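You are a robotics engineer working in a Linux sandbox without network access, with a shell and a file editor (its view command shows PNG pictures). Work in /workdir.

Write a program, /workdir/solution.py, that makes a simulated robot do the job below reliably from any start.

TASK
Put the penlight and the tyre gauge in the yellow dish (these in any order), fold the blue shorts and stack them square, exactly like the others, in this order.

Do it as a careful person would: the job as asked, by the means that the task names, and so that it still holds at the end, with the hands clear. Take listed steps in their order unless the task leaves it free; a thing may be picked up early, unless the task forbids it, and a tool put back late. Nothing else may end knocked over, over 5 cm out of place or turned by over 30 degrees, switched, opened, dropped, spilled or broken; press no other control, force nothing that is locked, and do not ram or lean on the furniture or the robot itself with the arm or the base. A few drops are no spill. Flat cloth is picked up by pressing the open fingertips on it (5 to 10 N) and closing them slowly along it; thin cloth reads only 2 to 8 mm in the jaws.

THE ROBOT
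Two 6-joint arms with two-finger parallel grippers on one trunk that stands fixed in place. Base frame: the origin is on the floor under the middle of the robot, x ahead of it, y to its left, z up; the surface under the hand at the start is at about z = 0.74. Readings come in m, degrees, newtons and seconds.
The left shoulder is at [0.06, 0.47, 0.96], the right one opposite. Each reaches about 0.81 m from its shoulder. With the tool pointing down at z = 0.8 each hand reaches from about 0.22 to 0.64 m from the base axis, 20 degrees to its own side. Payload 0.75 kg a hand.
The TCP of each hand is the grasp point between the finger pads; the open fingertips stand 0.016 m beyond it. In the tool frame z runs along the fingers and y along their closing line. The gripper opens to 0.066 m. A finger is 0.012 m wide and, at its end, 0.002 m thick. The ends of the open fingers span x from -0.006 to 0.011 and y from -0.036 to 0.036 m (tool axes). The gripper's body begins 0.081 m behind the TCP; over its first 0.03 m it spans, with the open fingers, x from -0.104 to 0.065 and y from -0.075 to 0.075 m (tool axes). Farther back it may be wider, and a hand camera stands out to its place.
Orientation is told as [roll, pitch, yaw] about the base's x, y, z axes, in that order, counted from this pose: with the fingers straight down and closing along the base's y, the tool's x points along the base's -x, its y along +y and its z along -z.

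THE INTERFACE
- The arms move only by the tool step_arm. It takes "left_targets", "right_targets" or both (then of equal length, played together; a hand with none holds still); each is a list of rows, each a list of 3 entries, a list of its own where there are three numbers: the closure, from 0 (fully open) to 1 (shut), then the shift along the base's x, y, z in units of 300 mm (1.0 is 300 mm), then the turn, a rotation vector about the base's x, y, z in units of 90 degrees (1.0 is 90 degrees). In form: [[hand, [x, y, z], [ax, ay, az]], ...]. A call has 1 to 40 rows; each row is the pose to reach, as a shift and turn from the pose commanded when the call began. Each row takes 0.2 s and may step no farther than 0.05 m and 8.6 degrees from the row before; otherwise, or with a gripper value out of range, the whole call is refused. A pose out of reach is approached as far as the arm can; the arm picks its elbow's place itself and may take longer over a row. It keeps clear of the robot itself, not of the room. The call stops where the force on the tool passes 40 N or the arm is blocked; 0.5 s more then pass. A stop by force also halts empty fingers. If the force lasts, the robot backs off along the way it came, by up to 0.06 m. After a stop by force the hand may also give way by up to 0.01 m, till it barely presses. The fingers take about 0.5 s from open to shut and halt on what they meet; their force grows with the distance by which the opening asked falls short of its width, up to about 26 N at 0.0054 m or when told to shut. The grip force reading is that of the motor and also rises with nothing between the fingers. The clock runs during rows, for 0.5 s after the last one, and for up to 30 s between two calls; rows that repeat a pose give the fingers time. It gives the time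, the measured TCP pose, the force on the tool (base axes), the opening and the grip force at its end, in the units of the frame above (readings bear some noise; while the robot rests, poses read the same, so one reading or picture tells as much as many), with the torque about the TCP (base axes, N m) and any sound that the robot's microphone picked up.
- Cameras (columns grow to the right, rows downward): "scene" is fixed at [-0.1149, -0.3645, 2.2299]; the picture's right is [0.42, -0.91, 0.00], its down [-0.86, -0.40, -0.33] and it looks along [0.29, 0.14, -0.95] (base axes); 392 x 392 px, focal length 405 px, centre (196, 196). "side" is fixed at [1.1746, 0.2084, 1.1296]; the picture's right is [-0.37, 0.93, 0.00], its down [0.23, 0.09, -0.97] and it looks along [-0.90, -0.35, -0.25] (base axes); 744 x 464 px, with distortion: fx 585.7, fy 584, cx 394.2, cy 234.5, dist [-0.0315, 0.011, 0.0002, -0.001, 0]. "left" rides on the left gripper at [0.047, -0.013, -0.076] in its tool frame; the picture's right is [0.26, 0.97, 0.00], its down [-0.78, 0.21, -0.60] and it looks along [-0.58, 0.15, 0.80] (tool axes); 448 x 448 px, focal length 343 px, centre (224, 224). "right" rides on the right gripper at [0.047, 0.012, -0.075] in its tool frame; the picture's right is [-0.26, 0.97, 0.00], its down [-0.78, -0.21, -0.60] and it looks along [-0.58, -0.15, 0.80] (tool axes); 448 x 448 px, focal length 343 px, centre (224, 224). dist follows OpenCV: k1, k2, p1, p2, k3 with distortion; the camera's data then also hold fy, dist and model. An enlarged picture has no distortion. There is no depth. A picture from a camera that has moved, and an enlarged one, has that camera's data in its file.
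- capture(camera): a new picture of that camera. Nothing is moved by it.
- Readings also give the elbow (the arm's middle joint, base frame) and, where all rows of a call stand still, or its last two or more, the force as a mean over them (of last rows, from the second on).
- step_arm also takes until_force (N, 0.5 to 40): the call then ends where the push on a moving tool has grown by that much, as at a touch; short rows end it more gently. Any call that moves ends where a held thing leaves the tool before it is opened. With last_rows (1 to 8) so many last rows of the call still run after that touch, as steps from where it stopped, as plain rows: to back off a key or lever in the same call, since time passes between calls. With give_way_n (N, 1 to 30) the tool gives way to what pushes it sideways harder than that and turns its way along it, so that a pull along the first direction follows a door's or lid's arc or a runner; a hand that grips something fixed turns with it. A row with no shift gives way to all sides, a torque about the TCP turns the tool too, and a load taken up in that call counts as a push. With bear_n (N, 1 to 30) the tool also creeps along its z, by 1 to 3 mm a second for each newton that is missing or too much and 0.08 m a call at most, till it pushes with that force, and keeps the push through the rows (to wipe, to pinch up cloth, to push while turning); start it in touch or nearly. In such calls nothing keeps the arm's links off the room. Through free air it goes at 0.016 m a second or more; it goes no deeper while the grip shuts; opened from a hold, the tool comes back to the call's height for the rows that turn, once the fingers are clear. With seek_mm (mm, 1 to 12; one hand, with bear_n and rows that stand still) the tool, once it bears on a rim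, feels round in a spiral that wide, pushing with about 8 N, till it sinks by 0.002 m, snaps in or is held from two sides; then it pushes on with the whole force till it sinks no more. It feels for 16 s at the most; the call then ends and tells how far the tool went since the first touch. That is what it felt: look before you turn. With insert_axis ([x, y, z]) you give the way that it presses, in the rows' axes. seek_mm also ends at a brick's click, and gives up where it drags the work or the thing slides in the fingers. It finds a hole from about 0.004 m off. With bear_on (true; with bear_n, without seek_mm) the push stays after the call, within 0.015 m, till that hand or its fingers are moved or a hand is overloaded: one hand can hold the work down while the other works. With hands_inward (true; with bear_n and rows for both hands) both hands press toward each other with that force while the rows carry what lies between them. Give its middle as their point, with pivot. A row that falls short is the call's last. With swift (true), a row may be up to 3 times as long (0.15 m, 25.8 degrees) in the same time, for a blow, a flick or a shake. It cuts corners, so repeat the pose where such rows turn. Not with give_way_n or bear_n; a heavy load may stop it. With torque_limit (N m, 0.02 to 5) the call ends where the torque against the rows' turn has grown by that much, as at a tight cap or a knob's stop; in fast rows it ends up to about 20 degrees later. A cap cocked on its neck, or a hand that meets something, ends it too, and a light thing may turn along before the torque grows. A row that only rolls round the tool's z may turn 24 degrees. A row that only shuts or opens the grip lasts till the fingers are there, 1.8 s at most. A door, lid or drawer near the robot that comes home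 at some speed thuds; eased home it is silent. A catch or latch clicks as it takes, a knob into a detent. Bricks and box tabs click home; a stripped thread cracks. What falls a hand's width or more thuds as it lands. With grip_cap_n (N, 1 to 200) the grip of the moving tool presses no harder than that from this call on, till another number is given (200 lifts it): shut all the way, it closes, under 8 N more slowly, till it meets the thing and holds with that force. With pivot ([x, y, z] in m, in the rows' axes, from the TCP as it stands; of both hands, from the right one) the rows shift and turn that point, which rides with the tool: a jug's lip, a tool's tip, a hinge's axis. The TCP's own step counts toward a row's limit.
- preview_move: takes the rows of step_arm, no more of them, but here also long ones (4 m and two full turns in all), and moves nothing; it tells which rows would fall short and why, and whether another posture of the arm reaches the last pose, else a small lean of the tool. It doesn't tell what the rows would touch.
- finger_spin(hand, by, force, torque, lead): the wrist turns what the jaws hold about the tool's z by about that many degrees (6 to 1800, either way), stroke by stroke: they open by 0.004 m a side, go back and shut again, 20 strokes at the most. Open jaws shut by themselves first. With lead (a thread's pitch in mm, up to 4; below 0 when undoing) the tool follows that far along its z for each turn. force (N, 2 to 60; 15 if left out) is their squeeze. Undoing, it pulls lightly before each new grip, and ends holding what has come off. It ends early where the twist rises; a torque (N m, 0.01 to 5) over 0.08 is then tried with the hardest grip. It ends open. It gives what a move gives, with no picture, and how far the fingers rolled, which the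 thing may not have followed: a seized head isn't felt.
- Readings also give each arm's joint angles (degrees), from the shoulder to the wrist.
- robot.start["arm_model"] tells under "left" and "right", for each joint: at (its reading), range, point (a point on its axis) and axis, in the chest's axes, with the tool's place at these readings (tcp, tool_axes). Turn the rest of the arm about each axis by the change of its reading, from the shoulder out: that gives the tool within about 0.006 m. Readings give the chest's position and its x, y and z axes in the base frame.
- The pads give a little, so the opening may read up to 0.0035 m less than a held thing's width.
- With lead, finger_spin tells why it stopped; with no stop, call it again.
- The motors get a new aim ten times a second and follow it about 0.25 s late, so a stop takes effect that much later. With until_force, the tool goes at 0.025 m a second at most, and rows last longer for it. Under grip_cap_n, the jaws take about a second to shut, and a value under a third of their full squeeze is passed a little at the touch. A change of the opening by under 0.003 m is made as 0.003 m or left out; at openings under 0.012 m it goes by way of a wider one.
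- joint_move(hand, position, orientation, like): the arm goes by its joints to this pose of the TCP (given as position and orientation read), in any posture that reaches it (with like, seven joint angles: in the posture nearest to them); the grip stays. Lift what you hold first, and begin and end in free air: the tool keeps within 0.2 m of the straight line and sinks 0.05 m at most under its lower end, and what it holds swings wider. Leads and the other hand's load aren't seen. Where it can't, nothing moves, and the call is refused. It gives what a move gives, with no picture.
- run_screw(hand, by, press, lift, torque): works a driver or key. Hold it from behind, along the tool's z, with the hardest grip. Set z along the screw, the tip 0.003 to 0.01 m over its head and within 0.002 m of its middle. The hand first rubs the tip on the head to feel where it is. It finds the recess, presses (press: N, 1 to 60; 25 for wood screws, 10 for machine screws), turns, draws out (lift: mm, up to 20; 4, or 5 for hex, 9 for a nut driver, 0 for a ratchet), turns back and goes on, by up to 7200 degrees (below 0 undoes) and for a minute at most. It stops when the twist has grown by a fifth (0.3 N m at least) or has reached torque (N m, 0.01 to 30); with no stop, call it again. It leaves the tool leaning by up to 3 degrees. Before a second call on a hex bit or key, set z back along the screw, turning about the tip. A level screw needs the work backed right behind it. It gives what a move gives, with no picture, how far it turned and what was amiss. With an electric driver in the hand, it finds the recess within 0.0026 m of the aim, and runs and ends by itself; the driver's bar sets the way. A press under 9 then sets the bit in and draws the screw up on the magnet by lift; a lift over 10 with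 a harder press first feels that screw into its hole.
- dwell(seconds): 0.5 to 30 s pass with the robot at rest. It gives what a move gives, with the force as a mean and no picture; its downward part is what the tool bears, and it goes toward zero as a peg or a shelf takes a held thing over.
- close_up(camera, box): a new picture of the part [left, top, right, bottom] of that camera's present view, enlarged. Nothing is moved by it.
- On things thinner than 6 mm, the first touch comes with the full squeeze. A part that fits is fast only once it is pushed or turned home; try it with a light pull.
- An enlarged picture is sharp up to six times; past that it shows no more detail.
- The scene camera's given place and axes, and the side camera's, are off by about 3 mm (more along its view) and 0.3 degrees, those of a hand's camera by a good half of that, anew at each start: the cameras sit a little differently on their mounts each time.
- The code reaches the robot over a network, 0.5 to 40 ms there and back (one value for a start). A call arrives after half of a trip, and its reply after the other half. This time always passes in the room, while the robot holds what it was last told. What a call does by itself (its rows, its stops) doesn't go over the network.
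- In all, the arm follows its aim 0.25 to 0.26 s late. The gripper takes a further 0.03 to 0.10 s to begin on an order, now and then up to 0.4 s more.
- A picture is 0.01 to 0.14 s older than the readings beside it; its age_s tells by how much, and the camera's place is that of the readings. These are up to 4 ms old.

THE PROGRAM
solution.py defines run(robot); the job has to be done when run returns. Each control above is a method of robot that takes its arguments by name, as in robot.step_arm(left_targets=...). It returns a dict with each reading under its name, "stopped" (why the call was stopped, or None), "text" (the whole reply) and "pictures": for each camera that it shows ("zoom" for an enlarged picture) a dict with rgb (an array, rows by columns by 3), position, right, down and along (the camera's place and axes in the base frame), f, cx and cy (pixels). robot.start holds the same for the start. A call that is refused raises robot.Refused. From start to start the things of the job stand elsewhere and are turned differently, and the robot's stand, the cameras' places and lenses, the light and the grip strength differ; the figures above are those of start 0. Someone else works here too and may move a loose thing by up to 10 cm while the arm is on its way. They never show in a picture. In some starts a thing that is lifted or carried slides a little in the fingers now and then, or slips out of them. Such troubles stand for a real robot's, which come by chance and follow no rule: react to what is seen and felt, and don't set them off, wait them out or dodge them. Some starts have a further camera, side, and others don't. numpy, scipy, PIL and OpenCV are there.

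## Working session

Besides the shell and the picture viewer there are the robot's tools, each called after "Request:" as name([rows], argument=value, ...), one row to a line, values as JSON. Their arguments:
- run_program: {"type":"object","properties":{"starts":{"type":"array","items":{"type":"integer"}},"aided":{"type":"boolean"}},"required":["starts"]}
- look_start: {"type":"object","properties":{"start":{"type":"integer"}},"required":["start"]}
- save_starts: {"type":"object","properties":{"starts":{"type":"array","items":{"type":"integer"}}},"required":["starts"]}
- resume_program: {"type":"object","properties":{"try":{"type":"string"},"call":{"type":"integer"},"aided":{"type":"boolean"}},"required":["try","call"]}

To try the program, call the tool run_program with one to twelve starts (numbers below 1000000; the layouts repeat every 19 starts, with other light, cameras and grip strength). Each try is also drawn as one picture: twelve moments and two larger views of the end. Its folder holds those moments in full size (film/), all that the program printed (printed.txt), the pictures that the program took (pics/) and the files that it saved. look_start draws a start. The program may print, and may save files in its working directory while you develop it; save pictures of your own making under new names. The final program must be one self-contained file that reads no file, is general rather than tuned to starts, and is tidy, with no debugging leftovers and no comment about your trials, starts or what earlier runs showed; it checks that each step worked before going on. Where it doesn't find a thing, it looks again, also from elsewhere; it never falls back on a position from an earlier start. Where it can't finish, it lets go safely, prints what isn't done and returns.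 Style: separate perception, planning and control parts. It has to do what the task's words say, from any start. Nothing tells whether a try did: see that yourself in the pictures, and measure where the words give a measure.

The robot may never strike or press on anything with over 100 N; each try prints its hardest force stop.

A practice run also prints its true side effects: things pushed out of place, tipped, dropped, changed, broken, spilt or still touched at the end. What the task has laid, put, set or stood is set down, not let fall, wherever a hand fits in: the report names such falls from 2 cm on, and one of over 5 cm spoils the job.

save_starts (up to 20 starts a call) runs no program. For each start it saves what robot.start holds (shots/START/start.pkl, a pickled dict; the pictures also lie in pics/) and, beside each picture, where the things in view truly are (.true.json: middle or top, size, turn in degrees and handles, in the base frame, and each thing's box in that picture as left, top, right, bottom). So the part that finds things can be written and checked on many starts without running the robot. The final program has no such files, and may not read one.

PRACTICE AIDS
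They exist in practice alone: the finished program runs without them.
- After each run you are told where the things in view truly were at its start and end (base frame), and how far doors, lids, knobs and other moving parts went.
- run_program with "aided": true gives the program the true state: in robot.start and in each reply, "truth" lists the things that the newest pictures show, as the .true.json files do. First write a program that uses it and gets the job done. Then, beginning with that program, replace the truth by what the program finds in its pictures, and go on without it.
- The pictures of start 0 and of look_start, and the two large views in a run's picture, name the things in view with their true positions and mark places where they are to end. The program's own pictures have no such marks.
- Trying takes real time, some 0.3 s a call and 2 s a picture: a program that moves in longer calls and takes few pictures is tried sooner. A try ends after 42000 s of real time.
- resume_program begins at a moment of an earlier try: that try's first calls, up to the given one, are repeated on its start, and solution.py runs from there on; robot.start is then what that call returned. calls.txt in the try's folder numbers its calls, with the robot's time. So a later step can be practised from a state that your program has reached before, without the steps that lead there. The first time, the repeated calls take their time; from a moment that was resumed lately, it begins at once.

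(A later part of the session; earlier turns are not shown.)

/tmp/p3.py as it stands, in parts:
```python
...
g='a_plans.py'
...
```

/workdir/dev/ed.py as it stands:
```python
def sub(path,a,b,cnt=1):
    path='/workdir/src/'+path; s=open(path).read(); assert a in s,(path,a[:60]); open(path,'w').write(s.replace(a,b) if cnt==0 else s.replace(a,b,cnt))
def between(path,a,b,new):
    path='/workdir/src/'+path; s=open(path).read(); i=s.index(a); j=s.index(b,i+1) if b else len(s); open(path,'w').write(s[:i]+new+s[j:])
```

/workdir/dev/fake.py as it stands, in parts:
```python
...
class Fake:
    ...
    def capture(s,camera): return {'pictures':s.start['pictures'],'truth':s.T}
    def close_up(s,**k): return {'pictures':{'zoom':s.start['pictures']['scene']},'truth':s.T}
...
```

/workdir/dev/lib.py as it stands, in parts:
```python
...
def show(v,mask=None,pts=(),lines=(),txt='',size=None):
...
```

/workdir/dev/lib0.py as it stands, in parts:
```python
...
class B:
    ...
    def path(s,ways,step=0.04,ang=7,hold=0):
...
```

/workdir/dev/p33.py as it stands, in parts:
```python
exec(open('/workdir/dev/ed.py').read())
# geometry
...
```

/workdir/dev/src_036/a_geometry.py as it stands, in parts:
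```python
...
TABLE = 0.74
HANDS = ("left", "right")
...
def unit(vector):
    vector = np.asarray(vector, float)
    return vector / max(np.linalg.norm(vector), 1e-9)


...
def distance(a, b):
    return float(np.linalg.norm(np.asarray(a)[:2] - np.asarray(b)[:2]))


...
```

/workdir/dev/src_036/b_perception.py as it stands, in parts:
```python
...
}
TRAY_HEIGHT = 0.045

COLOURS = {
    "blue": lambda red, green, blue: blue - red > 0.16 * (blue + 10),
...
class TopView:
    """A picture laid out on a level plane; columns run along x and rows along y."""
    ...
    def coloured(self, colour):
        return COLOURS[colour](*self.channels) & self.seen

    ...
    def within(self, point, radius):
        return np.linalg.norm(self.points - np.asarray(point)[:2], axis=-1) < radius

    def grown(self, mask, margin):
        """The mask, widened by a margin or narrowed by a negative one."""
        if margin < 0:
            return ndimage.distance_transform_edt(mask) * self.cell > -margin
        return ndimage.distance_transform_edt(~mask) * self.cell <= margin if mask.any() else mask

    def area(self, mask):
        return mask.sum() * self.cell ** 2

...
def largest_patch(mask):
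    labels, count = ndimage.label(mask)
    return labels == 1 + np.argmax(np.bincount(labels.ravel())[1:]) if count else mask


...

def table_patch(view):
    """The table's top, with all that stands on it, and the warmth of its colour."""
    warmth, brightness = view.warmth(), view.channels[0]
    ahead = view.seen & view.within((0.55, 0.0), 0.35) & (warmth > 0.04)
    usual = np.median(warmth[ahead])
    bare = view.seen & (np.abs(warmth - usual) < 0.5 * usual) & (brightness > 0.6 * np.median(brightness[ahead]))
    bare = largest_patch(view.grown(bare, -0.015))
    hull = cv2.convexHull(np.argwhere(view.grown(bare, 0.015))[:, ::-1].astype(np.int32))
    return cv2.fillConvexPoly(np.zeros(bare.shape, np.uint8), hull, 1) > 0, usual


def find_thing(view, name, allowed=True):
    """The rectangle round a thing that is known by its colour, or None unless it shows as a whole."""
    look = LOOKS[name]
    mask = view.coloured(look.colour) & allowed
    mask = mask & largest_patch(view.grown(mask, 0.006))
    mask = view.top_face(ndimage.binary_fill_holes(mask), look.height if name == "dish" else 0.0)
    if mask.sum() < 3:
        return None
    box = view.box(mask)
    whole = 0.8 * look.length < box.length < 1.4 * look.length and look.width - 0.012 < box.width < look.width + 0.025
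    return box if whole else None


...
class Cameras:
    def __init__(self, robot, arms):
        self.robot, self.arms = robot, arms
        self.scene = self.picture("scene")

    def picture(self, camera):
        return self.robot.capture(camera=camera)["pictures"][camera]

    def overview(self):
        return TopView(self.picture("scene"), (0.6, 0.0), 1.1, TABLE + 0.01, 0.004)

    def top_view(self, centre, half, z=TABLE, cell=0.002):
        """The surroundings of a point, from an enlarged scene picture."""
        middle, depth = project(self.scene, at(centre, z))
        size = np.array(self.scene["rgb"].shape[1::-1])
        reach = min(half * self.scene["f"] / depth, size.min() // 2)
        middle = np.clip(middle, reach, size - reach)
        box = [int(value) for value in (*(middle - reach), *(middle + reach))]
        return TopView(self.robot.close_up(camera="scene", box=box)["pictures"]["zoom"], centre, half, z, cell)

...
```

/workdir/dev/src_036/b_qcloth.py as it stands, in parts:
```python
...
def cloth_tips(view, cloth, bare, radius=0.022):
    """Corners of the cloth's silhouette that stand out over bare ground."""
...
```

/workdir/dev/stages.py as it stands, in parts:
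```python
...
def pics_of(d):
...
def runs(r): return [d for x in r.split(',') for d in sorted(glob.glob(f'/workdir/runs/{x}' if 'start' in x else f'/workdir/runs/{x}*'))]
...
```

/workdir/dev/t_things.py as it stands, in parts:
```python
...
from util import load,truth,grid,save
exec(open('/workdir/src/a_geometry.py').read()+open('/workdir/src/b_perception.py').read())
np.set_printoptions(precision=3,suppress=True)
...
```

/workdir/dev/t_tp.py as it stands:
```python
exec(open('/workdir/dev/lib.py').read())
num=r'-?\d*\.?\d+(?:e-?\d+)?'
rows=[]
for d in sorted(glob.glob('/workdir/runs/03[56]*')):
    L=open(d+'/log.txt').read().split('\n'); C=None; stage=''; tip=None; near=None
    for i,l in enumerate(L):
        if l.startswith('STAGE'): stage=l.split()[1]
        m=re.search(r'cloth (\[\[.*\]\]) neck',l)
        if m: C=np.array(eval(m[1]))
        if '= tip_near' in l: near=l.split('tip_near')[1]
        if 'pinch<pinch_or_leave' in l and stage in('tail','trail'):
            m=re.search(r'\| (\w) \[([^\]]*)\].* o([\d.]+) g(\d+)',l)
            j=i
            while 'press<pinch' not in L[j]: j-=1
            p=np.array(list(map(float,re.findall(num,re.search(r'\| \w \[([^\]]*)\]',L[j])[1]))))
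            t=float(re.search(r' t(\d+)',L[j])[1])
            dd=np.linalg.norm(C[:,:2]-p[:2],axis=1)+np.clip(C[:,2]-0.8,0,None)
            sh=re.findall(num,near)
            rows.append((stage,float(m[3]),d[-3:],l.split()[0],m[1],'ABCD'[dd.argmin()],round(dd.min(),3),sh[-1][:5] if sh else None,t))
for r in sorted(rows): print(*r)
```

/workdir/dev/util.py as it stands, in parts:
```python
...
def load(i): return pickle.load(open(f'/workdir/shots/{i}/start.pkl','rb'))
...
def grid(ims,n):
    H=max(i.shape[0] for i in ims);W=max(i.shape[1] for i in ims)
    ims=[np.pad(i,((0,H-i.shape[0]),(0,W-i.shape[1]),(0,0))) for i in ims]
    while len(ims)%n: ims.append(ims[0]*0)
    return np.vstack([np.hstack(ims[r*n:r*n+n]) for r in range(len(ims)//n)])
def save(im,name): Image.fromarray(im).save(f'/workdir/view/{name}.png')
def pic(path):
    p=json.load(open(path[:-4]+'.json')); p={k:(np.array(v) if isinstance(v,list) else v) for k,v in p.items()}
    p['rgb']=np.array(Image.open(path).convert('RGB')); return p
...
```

```bash
cd /workdir && python3 dev/t_tp.py | paste - - - | expand -t 48
```

```text
tail 0.001 197 #166 r B 0.016 None 40.0         tail 0.0016 212 #328 r A 0.014 0.638 40.0       tail 0.0017 216 #513 r A 0.025 0.543 2.0
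tail 0.0018 221 #149 r B 0.009 None 28.0        tail 0.0019 191 #383 r B 0.009 0.714 28.0       tail 0.0019 195 #169 r B 0.042 None 40.0
tail 0.0019 199 #187 r B 0.014 0.650 31.0       tail 0.0019 211 #248 r B 0.013 None 45.0        tail 0.0019 213 #421 l B 0.019 0.633 21.0
tail 0.002 202 #155 r B 0.096 0.549 36.0        tail 0.002 212 #492 r B 0.028 None 45.0         tail 0.002 216 #311 r A 0.006 None 40.0
tail 0.0021 217 #150 r B 0.043 0.695 36.0       tail 0.0021 222 #731 l A 0.004 0.548 45.0       tail 0.0022 213 #528 l B 0.02 None 41.0
tail 0.0022 214 #301 r A 0.012 None 37.0        tail 0.0022 218 #160 r B 0.016 None 25.0        tail 0.0022 218 #429 r A 0.03 None 19.0
tail 0.0022 222 #154 r B 0.022 0.679 32.0       tail 0.0022 227 #154 r B 0.024 0.601 45.0       tail 0.0023 205 #361 r B 0.029 0.645 37.0
tail 0.0023 207 #302 r B 0.01 None 33.0         tail 0.0024 195 #337 r B 0.019 0.705 33.0       tail 0.0024 198 #247 r B 0.011 0.595 47.0
tail 0.0024 210 #149 r B 0.028 None 36.0        tail 0.0024 212 #558 r B 0.014 0.639 32.0       tail 0.0024 222 #572 r B 0.01 0.715 25.0
tail 0.0025 212 #159 r B 0.009 0.624 40.0       tail 0.0025 218 #608 r A 0.025 0.722 1.0        tail 0.0025 222 #748 r C 0.006 None 42.0
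tail 0.0026 191 #144 r B 0.012 0.572 44.0       tail 0.0026 192 #154 r B 0.017 0.704 40.0       tail 0.0026 205 #147 r B 0.029 None 37.0
tail 0.0026 207 #137 r B 0.096 0.536 41.0       tail 0.0026 211 #593 r B 0.043 0.541 33.0       tail 0.0026 213 #363 l B 0.029 0.737 46.0
tail 0.0026 213 #443 r A 0.088 0.554 2.0        tail 0.0026 213 #481 l B 0.031 0.623 34.0       tail 0.0026 213 #690 l B 0.025 0.660 2.0
tail 0.0027 211 #150 r B 0.028 None 37.0        tail 0.0027 211 #371 r B 0.005 None 41.0        tail 0.0027 211 #414 r B 0.009 None 33.0
tail 0.0027 212 #450 r A 0.042 0.543 32.0       tail 0.0027 216 #498 r A 0.016 0.707 1.0        tail 0.0027 222 #447 l B 0.011 0.642 45.0
tail 0.0029 197 #314 r B 0.015 0.639 50.0       tail 0.0029 205 #437 r B 0.027 0.631 33.0       tail 0.0029 211 #393 l A 0.068 None 45.0
tail 0.0029 211 #437 l D 0.028 None 29.0        tail 0.0029 213 #142 r B 0.012 0.643 36.0       tail 0.0029 214 #673 r A 0.053 None 33.0
tail 0.003 192 #247 r B 0.04 None 32.0          tail 0.003 192 #345 r B 0.026 0.629 48.0        tail 0.0031 211 #280 l A 0.04 None 32.0
tail 0.0031 211 #662 l D 0.106 None 39.0        tail 0.0031 211 #683 r B 0.016 0.649 33.0       tail 0.0031 216 #172 r B 0.017 0.624 21.0
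tail 0.0031 216 #567 l B 0.01 0.697 5.0         tail 0.0035 191 #359 r B 0.026 0.583 29.0       tail 0.0035 212 #658 r B 0.077 0.545 37.0
tail 0.0035 213 #383 r A 0.064 0.565 2.0        tail 0.0036 193 #142 r B 0.02 0.707 5.0         tail 0.0037 190 #179 r B 0.011 0.702 31.0
tail 0.0037 194 #140 r B 0.022 0.714 29.0       tail 0.0037 211 #467 l D 0.005 None 32.0        tail 0.0037 214 #162 r B 0.022 None 24.0
tail 0.0037 218 #374 r A 0.064 0.576 40.0       tail 0.0038 214 #508 r A 0.024 0.717 1.0        tail 0.0039 211 #639 r B 0.016 0.649 25.0
tail 0.0041 211 #617 l A 0.12 None 47.0         tail 0.0041 222 #711 r B 0.078 None 42.0        tail 0.0042 213 #670 r A 0.037 None 37.0
tail 0.0043 211 #705 l A 0.0 None 26.0          tail 0.0048 213 #493 r A 0.064 0.530 2.0        tail 0.005 222 #424 r A 0.06 0.584 45.0
tail 0.0054 213 #546 r A 0.014 0.533 12.0       tail 0.007 213 #305 r A 0.034 0.543 45.0        tail 0.0085 216 #549 r A 0.017 0.657 12.0
trail 0.0 211 #263 l A 0.24 0.692 25.0          trail 0.0 211 #452 l A 0.235 0.603 29.0         trail 0.002 192 #172 l A 0.019 0.705 1.0
trail 0.002 211 #167 l A 0.014 0.673 1.0        trail 0.0022 213 #322 l B 0.014 0.686 1.0       trail 0.0022 218 #446 l B 0.035 0.549 1.0
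trail 0.0022 222 #604 l D 0.065 0.536 1.0       trail 0.0022 222 #622 l A 0.006 0.756 1.0       trail 0.0023 190 #195 l A 0.016 0.693 1.0
trail 0.0023 192 #363 l A 0.016 0.678 1.0       trail 0.0023 205 #165 l A 0.014 0.698 1.0       trail 0.0023 212 #175 l A 0.017 0.681 1.0
trail 0.0023 214 #596 l B 0.045 0.531 2.0       trail 0.0025 205 #384 l A 0.027 0.542 1.0       trail 0.0025 212 #345 l B 0.022 0.633 1.0
trail 0.0025 218 #176 l A 0.018 0.667 1.0       trail 0.0025 222 #170 l A 0.009 0.704 1.0       trail 0.0025 222 #186 l D 0.015 0.648 0.0
trail 0.0026 191 #160 l A 0.02 0.667 1.0        trail 0.0026 191 #400 l A 0.015 0.632 2.0       trail 0.0026 192 #270 l A 0.018 0.668 0.0
trail 0.0026 199 #203 l A 0.017 0.649 0.0       trail 0.0027 195 #186 l A 0.016 0.697 2.0       trail 0.0027 198 #262 l A 0.016 0.691 1.0
trail 0.0027 216 #188 l A 0.011 0.666 1.0       trail 0.0027 217 #166 l A 0.016 0.683 1.0       trail 0.0027 222 #587 l A 0.009 0.703 1.0
trail 0.0028 202 #169 l A 0.017 0.627 4.0       trail 0.0029 227 #169 l A 0.014 0.585 1.0       trail 0.003 212 #509 l A 0.018 0.683 1.0
trail 0.003 212 #576 l A 0.016 0.582 2.0        trail 0.003 214 #317 l B 0.016 0.679 2.0        trail 0.0031 211 #482 l A 0.014 0.695 1.0
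trail 0.0031 212 #467 l D 0.009 None 21.0       trail 0.0031 212 #607 l A 0.013 0.563 1.0       trail 0.0031 216 #393 l B 0.009 0.636 1.0
trail 0.0031 216 #471 l B 0.006 0.709 5.0       trail 0.0031 218 #392 l B 0.012 0.683 1.0       trail 0.0031 218 #625 l B 0.017 0.621 1.0
trail 0.0031 221 #163 l A 0.016 0.678 1.0       trail 0.0031 222 #763 r B 0.011 0.686 1.0       trail 0.0032 193 #159 l A 0.017 0.672 1.0
trail 0.0032 205 #456 l A 0.013 0.681 1.0       trail 0.0032 214 #632 l B 0.018 0.680 2.0       trail 0.0032 222 #204 l A 0.013 0.645 1.0
trail 0.0033 212 #646 l A 0.016 0.594 1.0       trail 0.0034 214 #381 l D 0.046 None 34.0       trail 0.0034 216 #325 l B 0.017 0.713 1.0
trail 0.0035 214 #346 l B 0.015 0.684 2.0       trail 0.0036 207 #154 l A 0.013 0.685 1.0       trail 0.0036 210 #166 l A 0.023 0.656 1.0
trail 0.0036 214 #178 l A 0.017 0.672 2.0       trail 0.0036 214 #562 l B 0.014 0.679 2.0       trail 0.0037 214 #527 l B 0.013 0.632 2.0
trail 0.0038 214 #331 l C 0.013 0.669 2.0       trail 0.0038 214 #425 l B 0.018 0.660 2.0       trail 0.0041 212 #624 l D 0.066 0.639 1.0
trail 0.0041 214 #477 l C 0.017 0.683 6.0       trail 0.0041 216 #341 l C 0.025 0.755 1.0       trail 0.0044 214 #364 l C 0.016 0.648 2.0
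trail 0.0044 216 #374 l C 0.051 0.542 1.0       trail 0.0044 216 #410 l C 0.02 0.750 1.0        trail 0.0044 216 #450 l C 0.015 0.691 9.0
trail 0.0045 213 #158 l A 0.018 0.612 1.0       trail 0.005 214 #613 l C 0.018 0.771 2.0        trail 0.005 218 #407 l C 0.014 0.621 1.0
trail 0.0052 214 #405 l C 0.021 0.756 2.0       trail 0.006 214 #545 l C 0.009 0.721 2.0        trail 0.0061 216 #433 l B 0.006 0.719 1.0
trail 0.0063 197 #338 l A 0.007 0.697 1.0       trail 0.0064 214 #440 l C 0.022 0.626 2.0       trail 0.007 214 #577 l C 0.014 0.743 2.0
trail 0.0075 216 #357 l B 0.008 0.621 1.0       trail 0.0076 212 #590 l D 0.06 0.624 1.0        trail 0.0082 214 #650 l C 0.026 0.623 14.0
trail 0.0084 214 #460 l B 0.017 0.649 2.0       trail 0.0087 194 #155 l A 0.019 0.620 1.0       trail 0.0092 197 #183 l A 0.004 0.675 2.0
```

```bash
cd /workdir && cat > dev/t_tp2.py <<'EOF'
src=open('/workdir/dev/stages.py').read().split("if __name__")[0]; exec(src)
num=r'-?\d*\.?\d+(?:e-?\d+)?'
rows=[]
for d in runs('035,036'):
    P=pics_of(d)
    for q,nx in zip(P,P[1:]):
        if q['stage']=='tail' and q['cam']=='zoom' and nx['cam']!='zoom' and 'farthest_tip (' in q['next']:
            m=re.search(r'cloth (\[\[.*\]\]) neck',q['line'])
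            if not m: continue
            C=np.array(eval(m[1])); t=np.array(list(map(float,re.findall(num,q['next'])[:2])))
            v=TopView(pic(q['file']),t,0.13,TABLE+0.005,0.0015); cloth=v.coloured('blue')
            tips=[x for x in cloth_tips(v,cloth,v.seen,0.028) if distance(x.point,t)<0.045]
            b=max(tips,key=lambda x:x.sharpness,default=None)
            low=C[C[:,2]<TABLE+0.05]
            dd=min([distance(c,t) for c in low],default=1); db=min([distance(c,b.point) for c in low],default=1) if b else 1
            im=show(v,pts=[t,b.point if b else None,low[:,:2] if len(low) else None],txt=f"{d[-3:]}#{q['n']} s{b.sharpness if b else 0:.2f} d{dd*100:.0f}/{db*100:.0f}",size=160)
            rows.append((b.sharpness if b else 0,im))
rows.sort(key=lambda r:r[0])
save(grid([r[1] for r in rows],11),'a')
EOF
python3 dev/t_tp2.py
```

```text
(no output)
```

View /workdir/view/a.png

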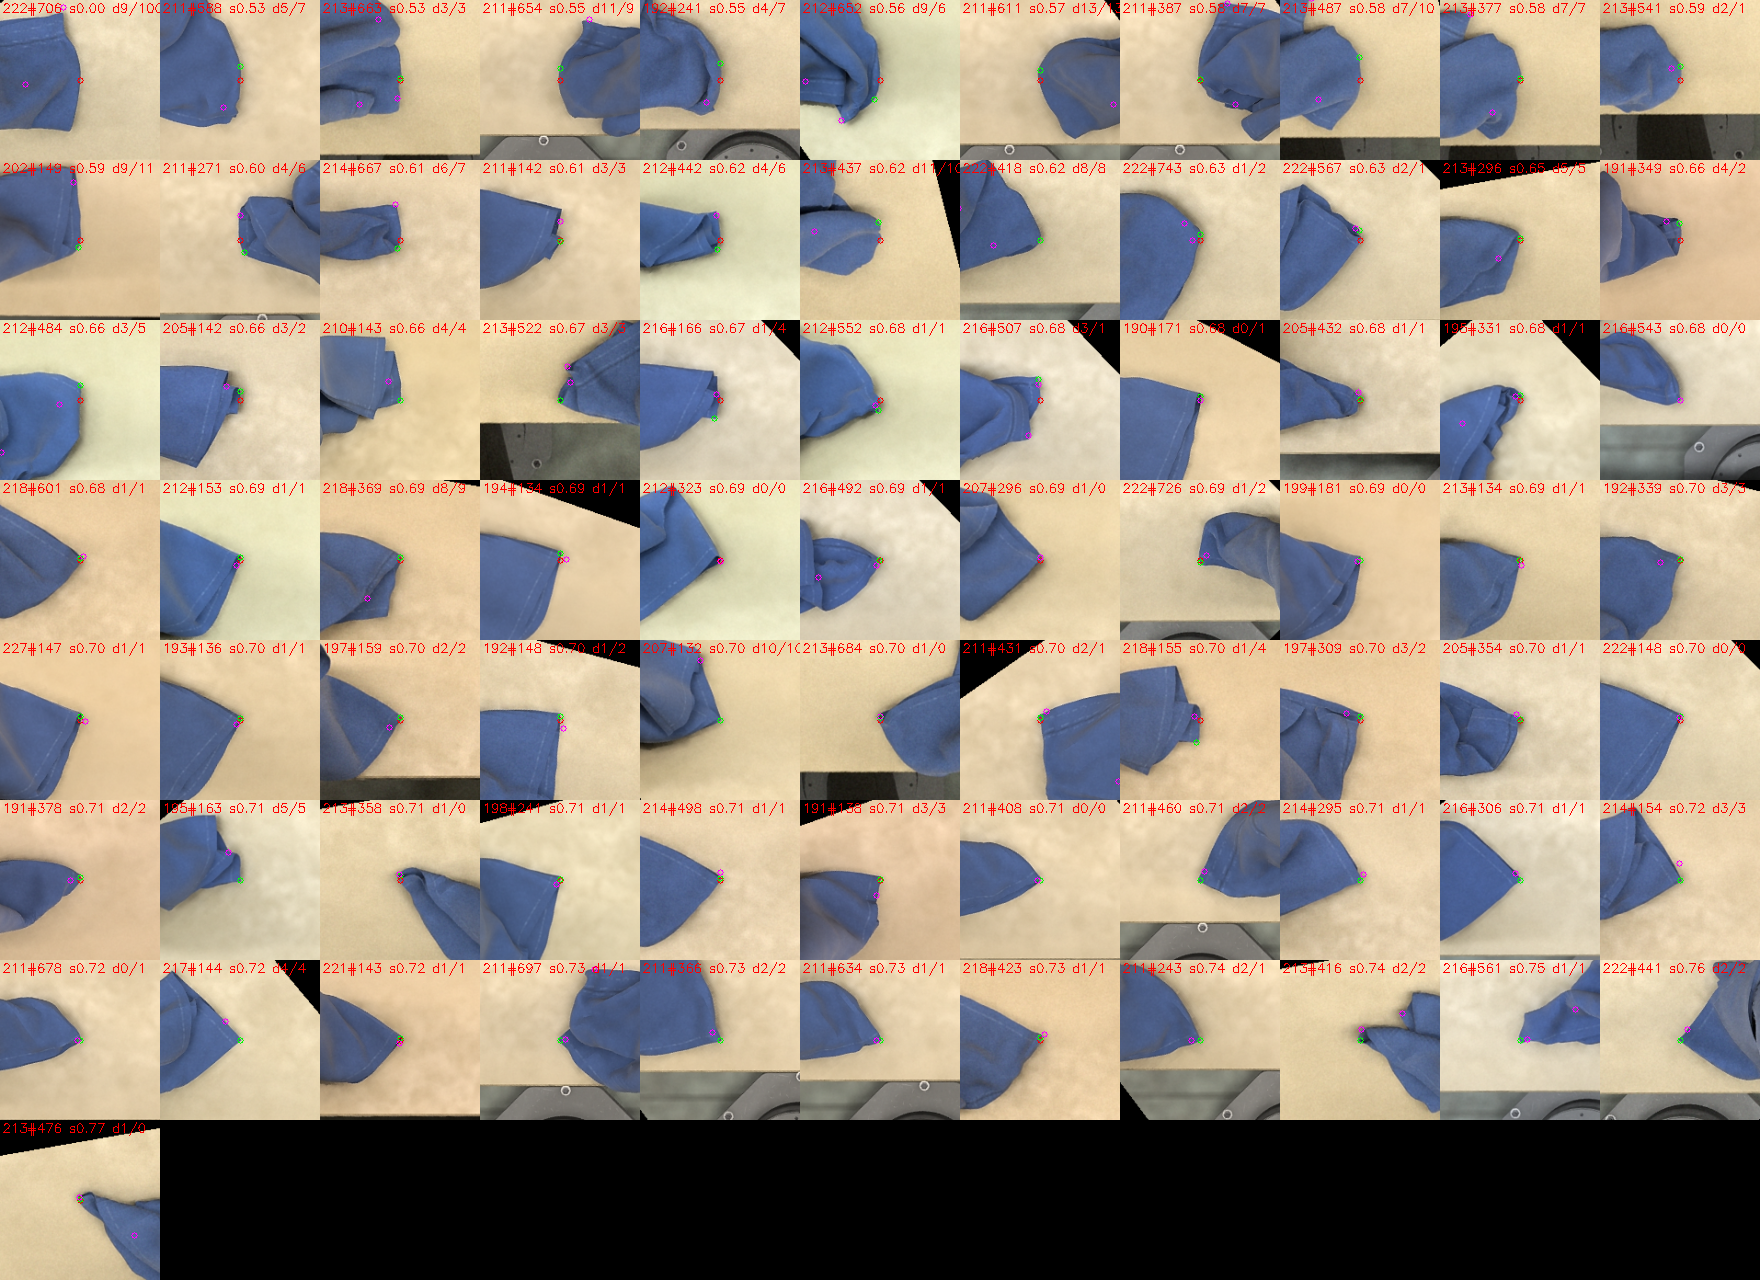

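```bash
cd /workdir && cat > dev/t_wide.py <<'EOF'
src=open('/workdir/dev/stages.py').read().split("if __name__")[0]; exec(src)
rows=[]
for d in runs('035,036'):
    for q in pics_of(d):
        if q['cam']=='zoom' and q['stage']=='trail':
            v=TopView(pic(q['file']),(0.5,0.02),0.33,TABLE+0.01,0.002)
            cloth=largest_patch(v.grown(v.coloured('blue')&(np.abs(v.points[...,1]-0.02)<0.24),-0.004))
            if not cloth.any(): continue
            x0=v.points[cloth][:,0].min()
            w=[v.area(cloth&(np.abs(v.points[...,0]-x0-a)<0.02))/0.04 for a in (0.06,0.1)]
            rows.append((w[1],show(v,size=130,txt=f"{w[0]:.2f} {w[1]:.2f} x{x0:.2f}"+('N' if 'None' in q['next'] else 'Y'))))
rows.sort(key=lambda r:-r[0]); print(len(rows))
save(grid([r[1] for r in rows[:98]],14),'a')
EOF
python3 dev/t_wide.py; grep -h "measure_overhang\|measure_pack" runs/036_start2{10,16,18,21,22,27}/log.txt | cut -c1-200
```

```text
159
   = measure_pack (Box(F([0.368 0.227] 12.0) 0.256x0.298), 0.012)
   = measure_overhang [[0.006, 0.008], [-0.004, 0.001]]
   = measure_pack (Box(F([0.44  0.186] 4.5) 0.280x0.310), 0.006)
   = measure_pack (Box(F([0.367 0.2  ] 9.5) 0.275x0.313), 0.012)
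   = measure_overhang [[0.004, 0.008], [0.017, 0.001]]
   = measure_pack (Box(F([0.353 0.172] -2.0) 0.269x0.346), 0.017)
   = measure_pack (Box(F([0.369 0.203] 12.0) 0.306x0.325), 0.018)
   = measure_pack (Box(F([0.374 0.178] 0.0) 0.276x0.318), 0.009)
   = measure_overhang [[0.002, 0.008], [0.003, 0.001]]
   = measure_pack (Box(F([0.465 0.211] 12.0) 0.271x0.291), 0.010)
   = measure_pack (Box(F([0.371 0.208] 4.0) 0.260x0.316), 0.009)
   = measure_overhang [[-0.002, 0.004], [-0.005, 0.001]]
```

View /workdir/view/a.png

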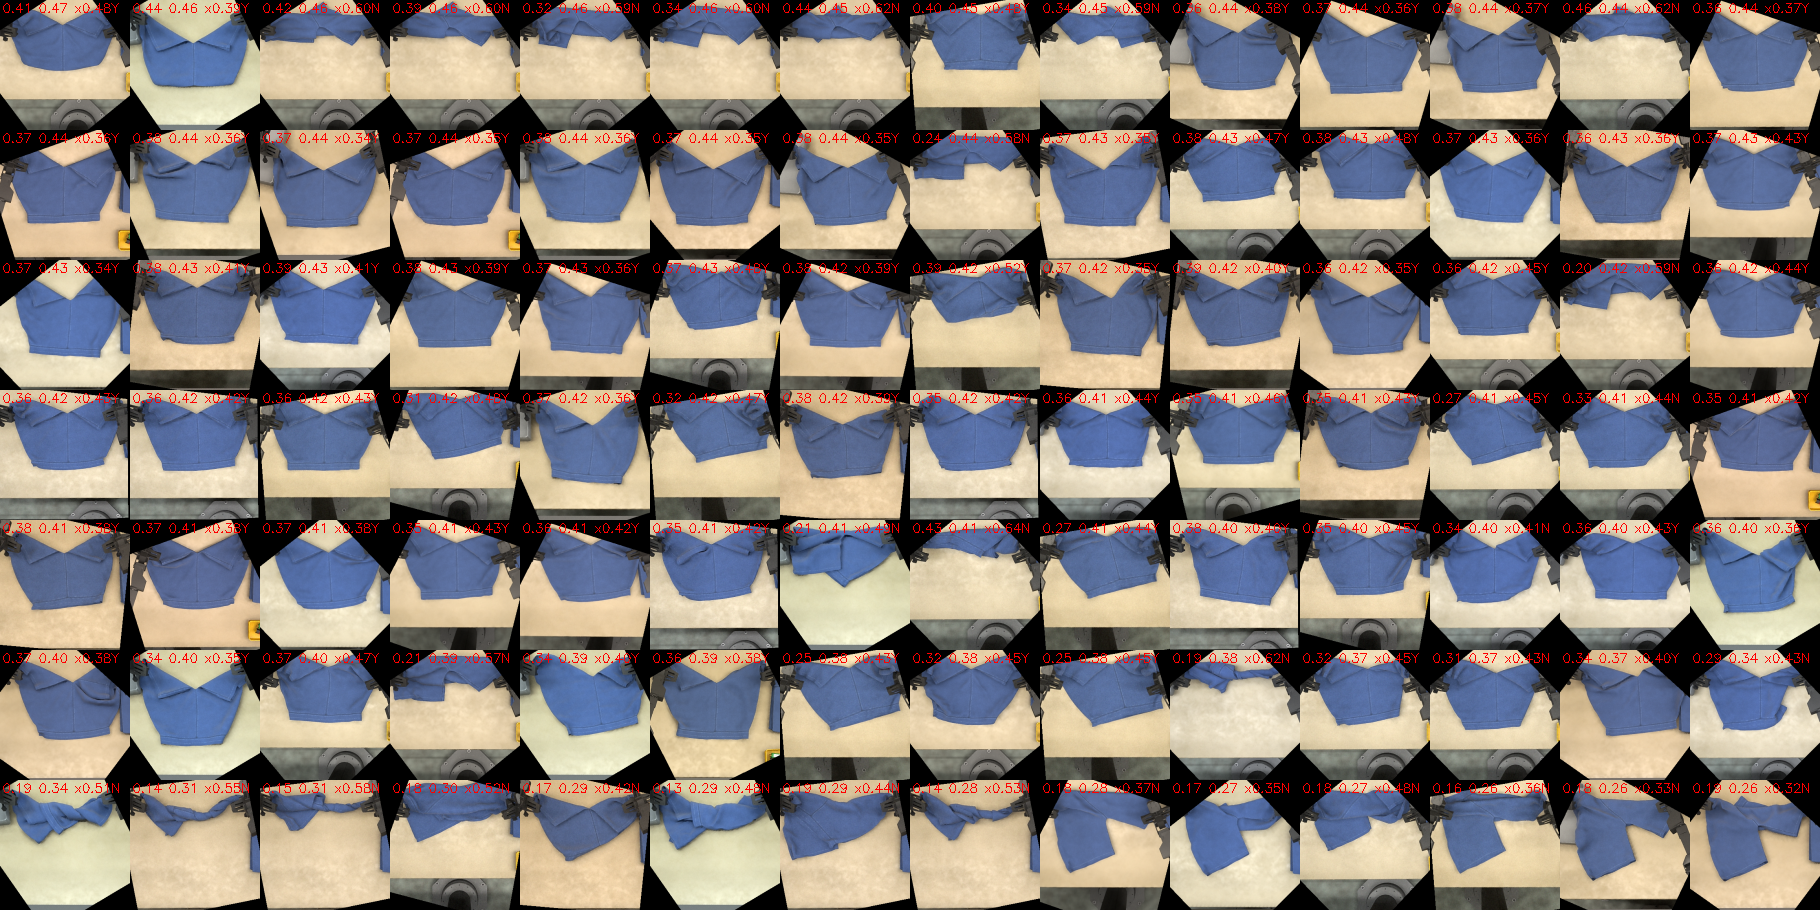

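```bash
cd /workdir && ls runs/036_start210 runs/036_start210/film | head -40; ls runs/036_start210/pics | tail -8; cat runs/036_start210/printed.txt | head; for s in 210 221 227; do grep -A12 "STAGE stacked" runs/036_start$s/log.txt | grep -i "cloth\|overh" | cut -c1-250; done; cat dev/t_stk.py | head -40
```

```text
runs/036_start210:
calls.txt
film
film.png
log.txt
pics
printed.txt
solution.py

runs/036_start210/film:
00_0s.png
01_12s.png
02_38s.png
03_74s.png
04_107s.png
05_149s.png
06_192s.png
07_274s.png
08_381s.png
09_497s.png
10_553s.png
11_622s.png
447_zoom.json
447_zoom.png
448_zoom.json
448_zoom.png
449_zoom.json
449_zoom.png
450_zoom.json
450_zoom.png
#310 close_up scene cloth [[0.551, -0.238, 0.788], [0.552, -0.254, 0.774], [0.584, -0.158, 0.801], [0.579, -0.112, 0.785]] neck [0.546, -0.006, 0.787] open 0.3 top 0.821
   = measure_overhang [[0.006, 0.008], [-0.004, 0.001]]
#306 close_up scene cloth [[0.499, -0.302, 0.777], [0.471, -0.279, 0.776], [0.558, -0.139, 0.808], [0.579, -0.15, 0.787]] neck [0.536, 0.022, 0.788] open 0.32 top 0.812
   = measure_overhang [[0.002, 0.008], [0.003, 0.001]]
#315 close_up scene cloth [[0.525, -0.296, 0.781], [0.463, -0.302, 0.773], [0.538, -0.157, 0.816], [0.555, -0.167, 0.777]] neck [0.529, 0.002, 0.789] open 0.3 top 0.824
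   = measure_overhang [[-0.002, 0.004], [-0.005, 0.001]]
exec(open('/workdir/dev/stages.py').read().split("if __name__")[0])
import ast
ims=[]; S=int(sys.argv[2])
for d in runs(sys.argv[1]):
    P=pics_of(d); Z=[q for q in P if q['stage']=='stacked' and q['cam']=='zoom']
    if not Z: continue
    a=[q for q in P if q['cam']=='zoom' and q['n']<Z[0]['n'] and '= pile' in q['next']][-1]
    m=re.search(r'F\(\[(.*?)\] (\S+)\)',a['next']); F=Frame(np.array([float(x) for x in m[1].split()]),float(m[2])); c=F.world(PILE_MIDDLE)
    for q in ([Z[0],Z[-1]] if len(Z)>1 else Z):
        v=TopView(pic(q['file']),c,0.24,PILE_TOP+0.012,0.001); m=re.search(r'cloth (\[\[.*\]\]) neck (\[.*?\])',q['line'])
        ims.append(show(v,pts=[*np.array(ast.literal_eval(m[1])),np.array(ast.literal_eval(m[2]))] if m else (),lines=[F.world(FOLDED)],txt=f"{d.split('start')[1]} #{q['n']}",size=S))
    if len(sys.argv)>4:
      for q in [q for q in P if q['stage']=='stacked' and q['cam']=='side'][:1]:
        p=pic(q['file']); u=project(p,at(c,PILE_TOP))[0].astype(int); x0=int(np.clip(u[0]-150,0,p['rgb'].shape[1]-300)); y0=int(np.clip(u[1]-150,0,p['rgb'].shape[0]-300)); ims.append(cv2.resize(p['rgb'][y0:y0+300,x0:x0+300],(S,S)))
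save(grid(ims,int(sys.argv[3])),'a')
```

```bash
cd /workdir && python3 dev/t_stk.py 036 420 4 side; python3 - <<'EOF'
import json
t=json.load(open('/workdir/shots/0/pics/000_scene.true.json'))
for x in t['things']: print({k:v for k,v in x.items()})
print({k:v for k,v in t.items() if k!='things'})
EOF
```

```text
{'name': 'penlight', 'centre': [0.282, 0.1, 0.751], 'size': [0.08, 0.025, 0.022], 'yaw': -90.0, 'tilt': 0, 'foot_top_z': [0.74, 0.762], 'box': [120, 176, 141, 189]}
{'name': 'yellow dish inside', 'top': [0.32, -0.67, 0.744], 'size': [0.134, 0.084], 'yaw': -90.0}
{'name': 'tyre gauge', 'centre': [0.343, 0.278, 0.749], 'size': [0.077, 0.026, 0.018], 'yaw': -22.0, 'tilt': 0, 'foot_top_z': [0.74, 0.758], 'box': [89, 145, 106, 160]}
{'name': 'blue shorts', 'centre': [0.521, 0.103, 0.777], 'corners': [[0.416, 0.16, 0.745], [0.444, 0.012, 0.777], [0.669, 0.062, 0.746], [0.646, 0.181, 0.747]], 'top_z': 0.859, 'own_corners': [[0.509, 0.058, 0.745], [0.639, 0.064, 0.745], [0.64, 0.168, 0.75], [0.493, 0.197, 0.746]], 'lies_open': 0.18, 'neck': [0.597, 0.122, 0.745], 'box': [130, 100, 184, 154]}
{'name': 'grey laundry tray', 'centre': [0.542, 0.109, 0.762], 'size': [0.3, 0.23, 0.045], 'yaw': -1.0, 'tilt': 0, 'foot_top_z': [0.74, 0.785], 'box': [115, 84, 199, 169]}
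{'time_s': 0.0}
```

View /workdir/view/a.png

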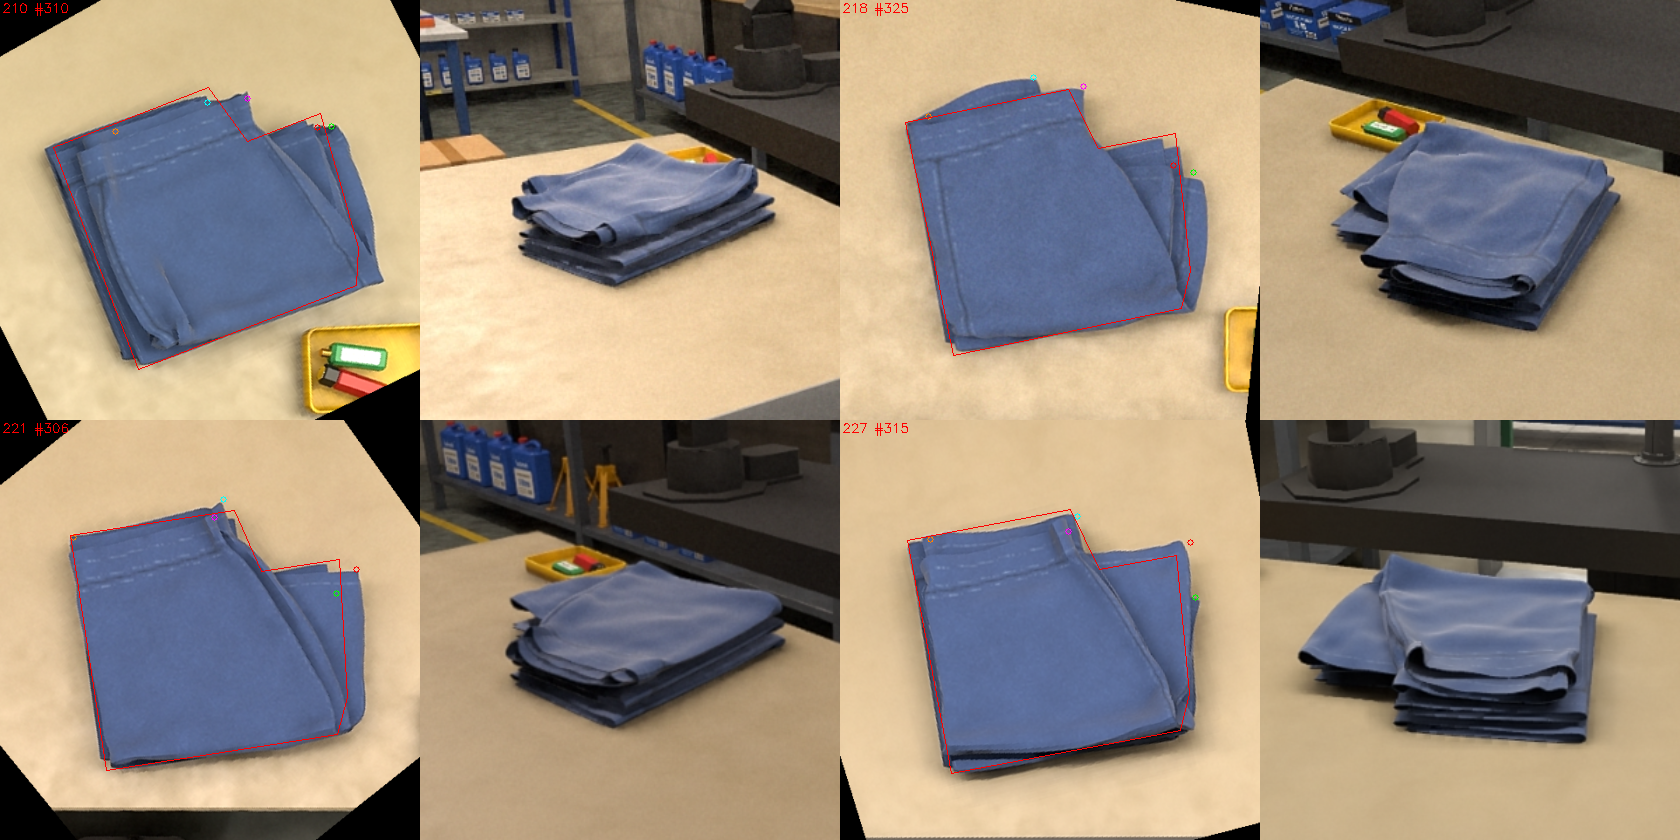

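```bash
cd /workdir && cat > /tmp/e1.py <<'EOF'
exec(open('/workdir/dev/ed.py').read())
# ---- colour casts
between('b_perception.py','def table_patch(view):','def find_thing(','''def usual_tint(view, mask):
    """The usual colour of a patch apart from its brightness, or white if too little of it shows."""
    colours = view.rgb[mask & view.seen & (view.rgb.max(axis=-1) < 245)]
    return unit(np.median(colours, axis=0) if len(colours) > 200 else np.ones(3))


def bare_table(view):
    """What shows of the table's top, and the warmth of its colour."""
    warmth, brightness = view.warmth(), view.channels[0]
    ahead = view.seen & view.within((0.55, 0.0), 0.35) & (warmth > 0.04)
    usual = np.median(warmth[ahead])
    bare = view.seen & (np.abs(warmth - usual) < 0.5 * usual) & (brightness > 0.6 * np.median(brightness[ahead]))
    return largest_patch(view.grown(bare, -0.015)), usual


def table_patch(view):
    """The table's top, with all that stands on it, and the warmth of its colour."""
    bare, warmth = bare_table(view)
    hull = cv2.convexHull(np.argwhere(view.grown(bare, 0.015))[:, ::-1].astype(np.int32))
    return cv2.fillConvexPoly(np.zeros(bare.shape, np.uint8), hull, 1) > 0, warmth


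def whole_view(picture):
    return TopView(picture, (0.6, 0.0), 1.1, TABLE + 0.01, 0.004)


def balanced(picture, gains):
    return {**picture, "rgb": picture["rgb"] * gains}


def colour_gains(scene, hand_pictures):
    """Gains that undo each camera's colour cast, judged by the robot's grey platform and then by the table."""
    view = whole_view(scene)
    gains = {"scene": PLATFORM_TINT / usual_tint(view, (np.abs(view.points - (0.02, 0)) < (0.12, 0.35)).all(axis=-1))}
    view = whole_view(balanced(scene, gains["scene"]))
    bare = bare_table(view)[0]
    for hand, picture in hand_pictures.items():
        seen = whole_view(picture)
        lit = bare & (seen.rgb[..., 0] > 100) & (seen.rgb.max(axis=-1) < 245) & seen.seen
        gains[hand] = usual_tint(view, lit) / usual_tint(seen, lit)
    return gains


''')
sub('b_perception.py','TRAY_HEIGHT = 0.045\n','TRAY_HEIGHT = 0.045\nPLATFORM_TINT = unit((1.03, 1.0, 0.97))\n')
sub('b_perception.py','''        self.scene = self.picture("scene")

    def picture(self, camera):
        return self.robot.capture(camera=camera)["pictures"][camera]

    def overview(self):
        return TopView(self.picture("scene"), (0.6, 0.0), 1.1, TABLE + 0.01, 0.004)
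''','''        self.scene = robot.capture(camera="scene")["pictures"]["scene"]
        self.gains = colour_gains(self.scene, {hand: robot.start["pictures"][hand] for hand in HANDS})

    def picture(self, camera):
        return balanced(self.robot.capture(camera=camera)["pictures"][camera], self.gains[camera])

    def overview(self):
        return whole_view(self.picture("scene"))
''')
sub('b_perception.py','''        return TopView(self.robot.close_up(camera="scene", box=box)["pictures"]["zoom"], centre, half, z, cell)''',
'''        picture = self.robot.close_up(camera="scene", box=box)["pictures"]["zoom"]
        return TopView(balanced(picture, self.gains["scene"]), centre, half, z, cell)''')
EOF
python3 /tmp/e1.py && cat > dev/t_wb3.py <<'EOF'
exec(open('/workdir/dev/lib.py').read())
rows=[]
for d in sorted(glob.glob('/workdir/runs/0[23]*_start*/')):
    fs=sorted(glob.glob(d+'pics/*_scene.png'))
    fs=[f for f in fs if 1<=int(os.path.basename(f)[:3])<=5]
    if not fs or not os.path.exists(d+'pics/000_left.png'): continue
    p=pic(fs[-1]); g=colour_gains(p,{h:pic(d+f'pics/000_{h}.png') for h in HANDS})
    ov=whole_view(balanced(p,g['scene'])); top,w=table_patch(ov)
    xs,ys=ov.points[top].T
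    s=int(d.split('start')[1][:-1])
    grey=largest_patch(ov.grown(top&ov.seen&(ov.warmth()<0.6*w),-0.04)&(ov.points[...,1]>np.percentile(ys,99.8)-0.6))
    rows.append((s%19,s,round(w,3),round(np.percentile(xs,0.2)+0.005,3),round(np.percentile(ys,99.8),2),ov.points[grey].mean(0).round(2),g['scene'].round(2),g['left'].round(2),g['right'].round(2)))
rows.sort(key=lambda r:r[:2])
for k in range(19):
    R=[r for r in rows if r[0]==k]
    print(k,len(R),'w',min(r[2] for r in R),max(r[2] for r in R),'near',min(r[3] for r in R),max(r[3] for r in R),'left',min(r[4] for r in R),max(r[4] for r in R),'tray',np.ptp([r[5] for r in R],axis=0))
G=np.array([r[6:9] for r in rows]); print(G.min(0),G.max(0))
EOF
python3 dev/t_wb3.py
```

```text
0 12 w 0.138 0.155 near 0.225 0.241 left 0.46 0.46 tray [0.03 0.01]
1 10 w 0.134 0.15 near 0.177 0.197 left 0.8 0.81 tray [0.01 0.01]
2 12 w 0.135 0.154 near 0.321 0.345 left 0.75 0.77 tray [0.01 0.02]
3 9 w 0.142 0.16 near 0.185 0.205 left 0.6 0.61 tray [0.02 0.01]
4 12 w 0.145 0.151 near 0.277 0.289 left 0.7 0.72 tray [0.02 0.02]
5 11 w 0.144 0.152 near 0.173 0.193 left 0.69 0.72 tray [0.02 0.02]Traceback (most recent call last):
  File "/workdir/dev/t_wb3.py", line 16, in <module>
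    print(k,len(R),'w',min(r[2] for r in R),max(r[2] for r in R),'near',min(r[3] for r in R),max(r[3] for r in R),'left',min(r[4] for r in R),max(r[4] for r in R),'tray',np.ptp([r[5] for r in R],axis=0))
                       ~~~^^^^^^^^^^^^^^^^^
ValueError: min() iterable argument is empty
```

```bash
cd /workdir && sed -i 's/^    print(k,len(R)/    if R: print(k,len(R)/' dev/t_wb3.py && python3 dev/t_wb3.py | tail -18
```

```text
5 11 w 0.144 0.152 near 0.173 0.193 left 0.69 0.72 tray [0.02 0.02]
7 11 w 0.14 0.152 near 0.273 0.293 left 0.6 0.62 tray [0.02 0.02]
8 12 w 0.142 0.15 near 0.325 0.337 left 0.75 0.76 tray [0.01 0.02]
9 10 w 0.141 0.152 near 0.173 0.189 left 0.7 0.72 tray [0.02 0.  ]
10 3 w 0.142 0.149 near 0.281 0.289 left 0.61 0.62 tray [0.01 0.01]
11 3 w 0.153 0.156 near 0.181 0.193 left 0.56 0.56 tray [0.01 0.01]
12 6 w 0.146 0.152 near 0.229 0.237 left 0.65 0.68 tray [0.02 0.01]
13 11 w 0.14 0.15 near 0.325 0.337 left 0.75 0.77 tray [0.02 0.02]
14 1 w 0.143 0.143 near 0.233 0.233 left 0.56 0.56 tray [0. 0.]
15 4 w 0.141 0.154 near 0.277 0.289 left 0.71 0.72 tray [0.01 0.01]
16 7 w 0.141 0.15 near 0.229 0.245 left 0.65 0.67 tray [0.03 0.01]
17 2 w 0.148 0.152 near 0.225 0.229 left 0.56 0.57 tray [0.   0.01]
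18 12 w 0.146 0.159 near 0.177 0.209 left 0.5 0.52 tray [0.02 0.01]
[[0.9  0.98 0.89]
 [0.89 0.98 0.86]
 [0.94 0.97 0.93]] [[1.17 1.03 1.12]
 [1.09 1.07 1.18]
 [1.06 1.03 1.11]]
```

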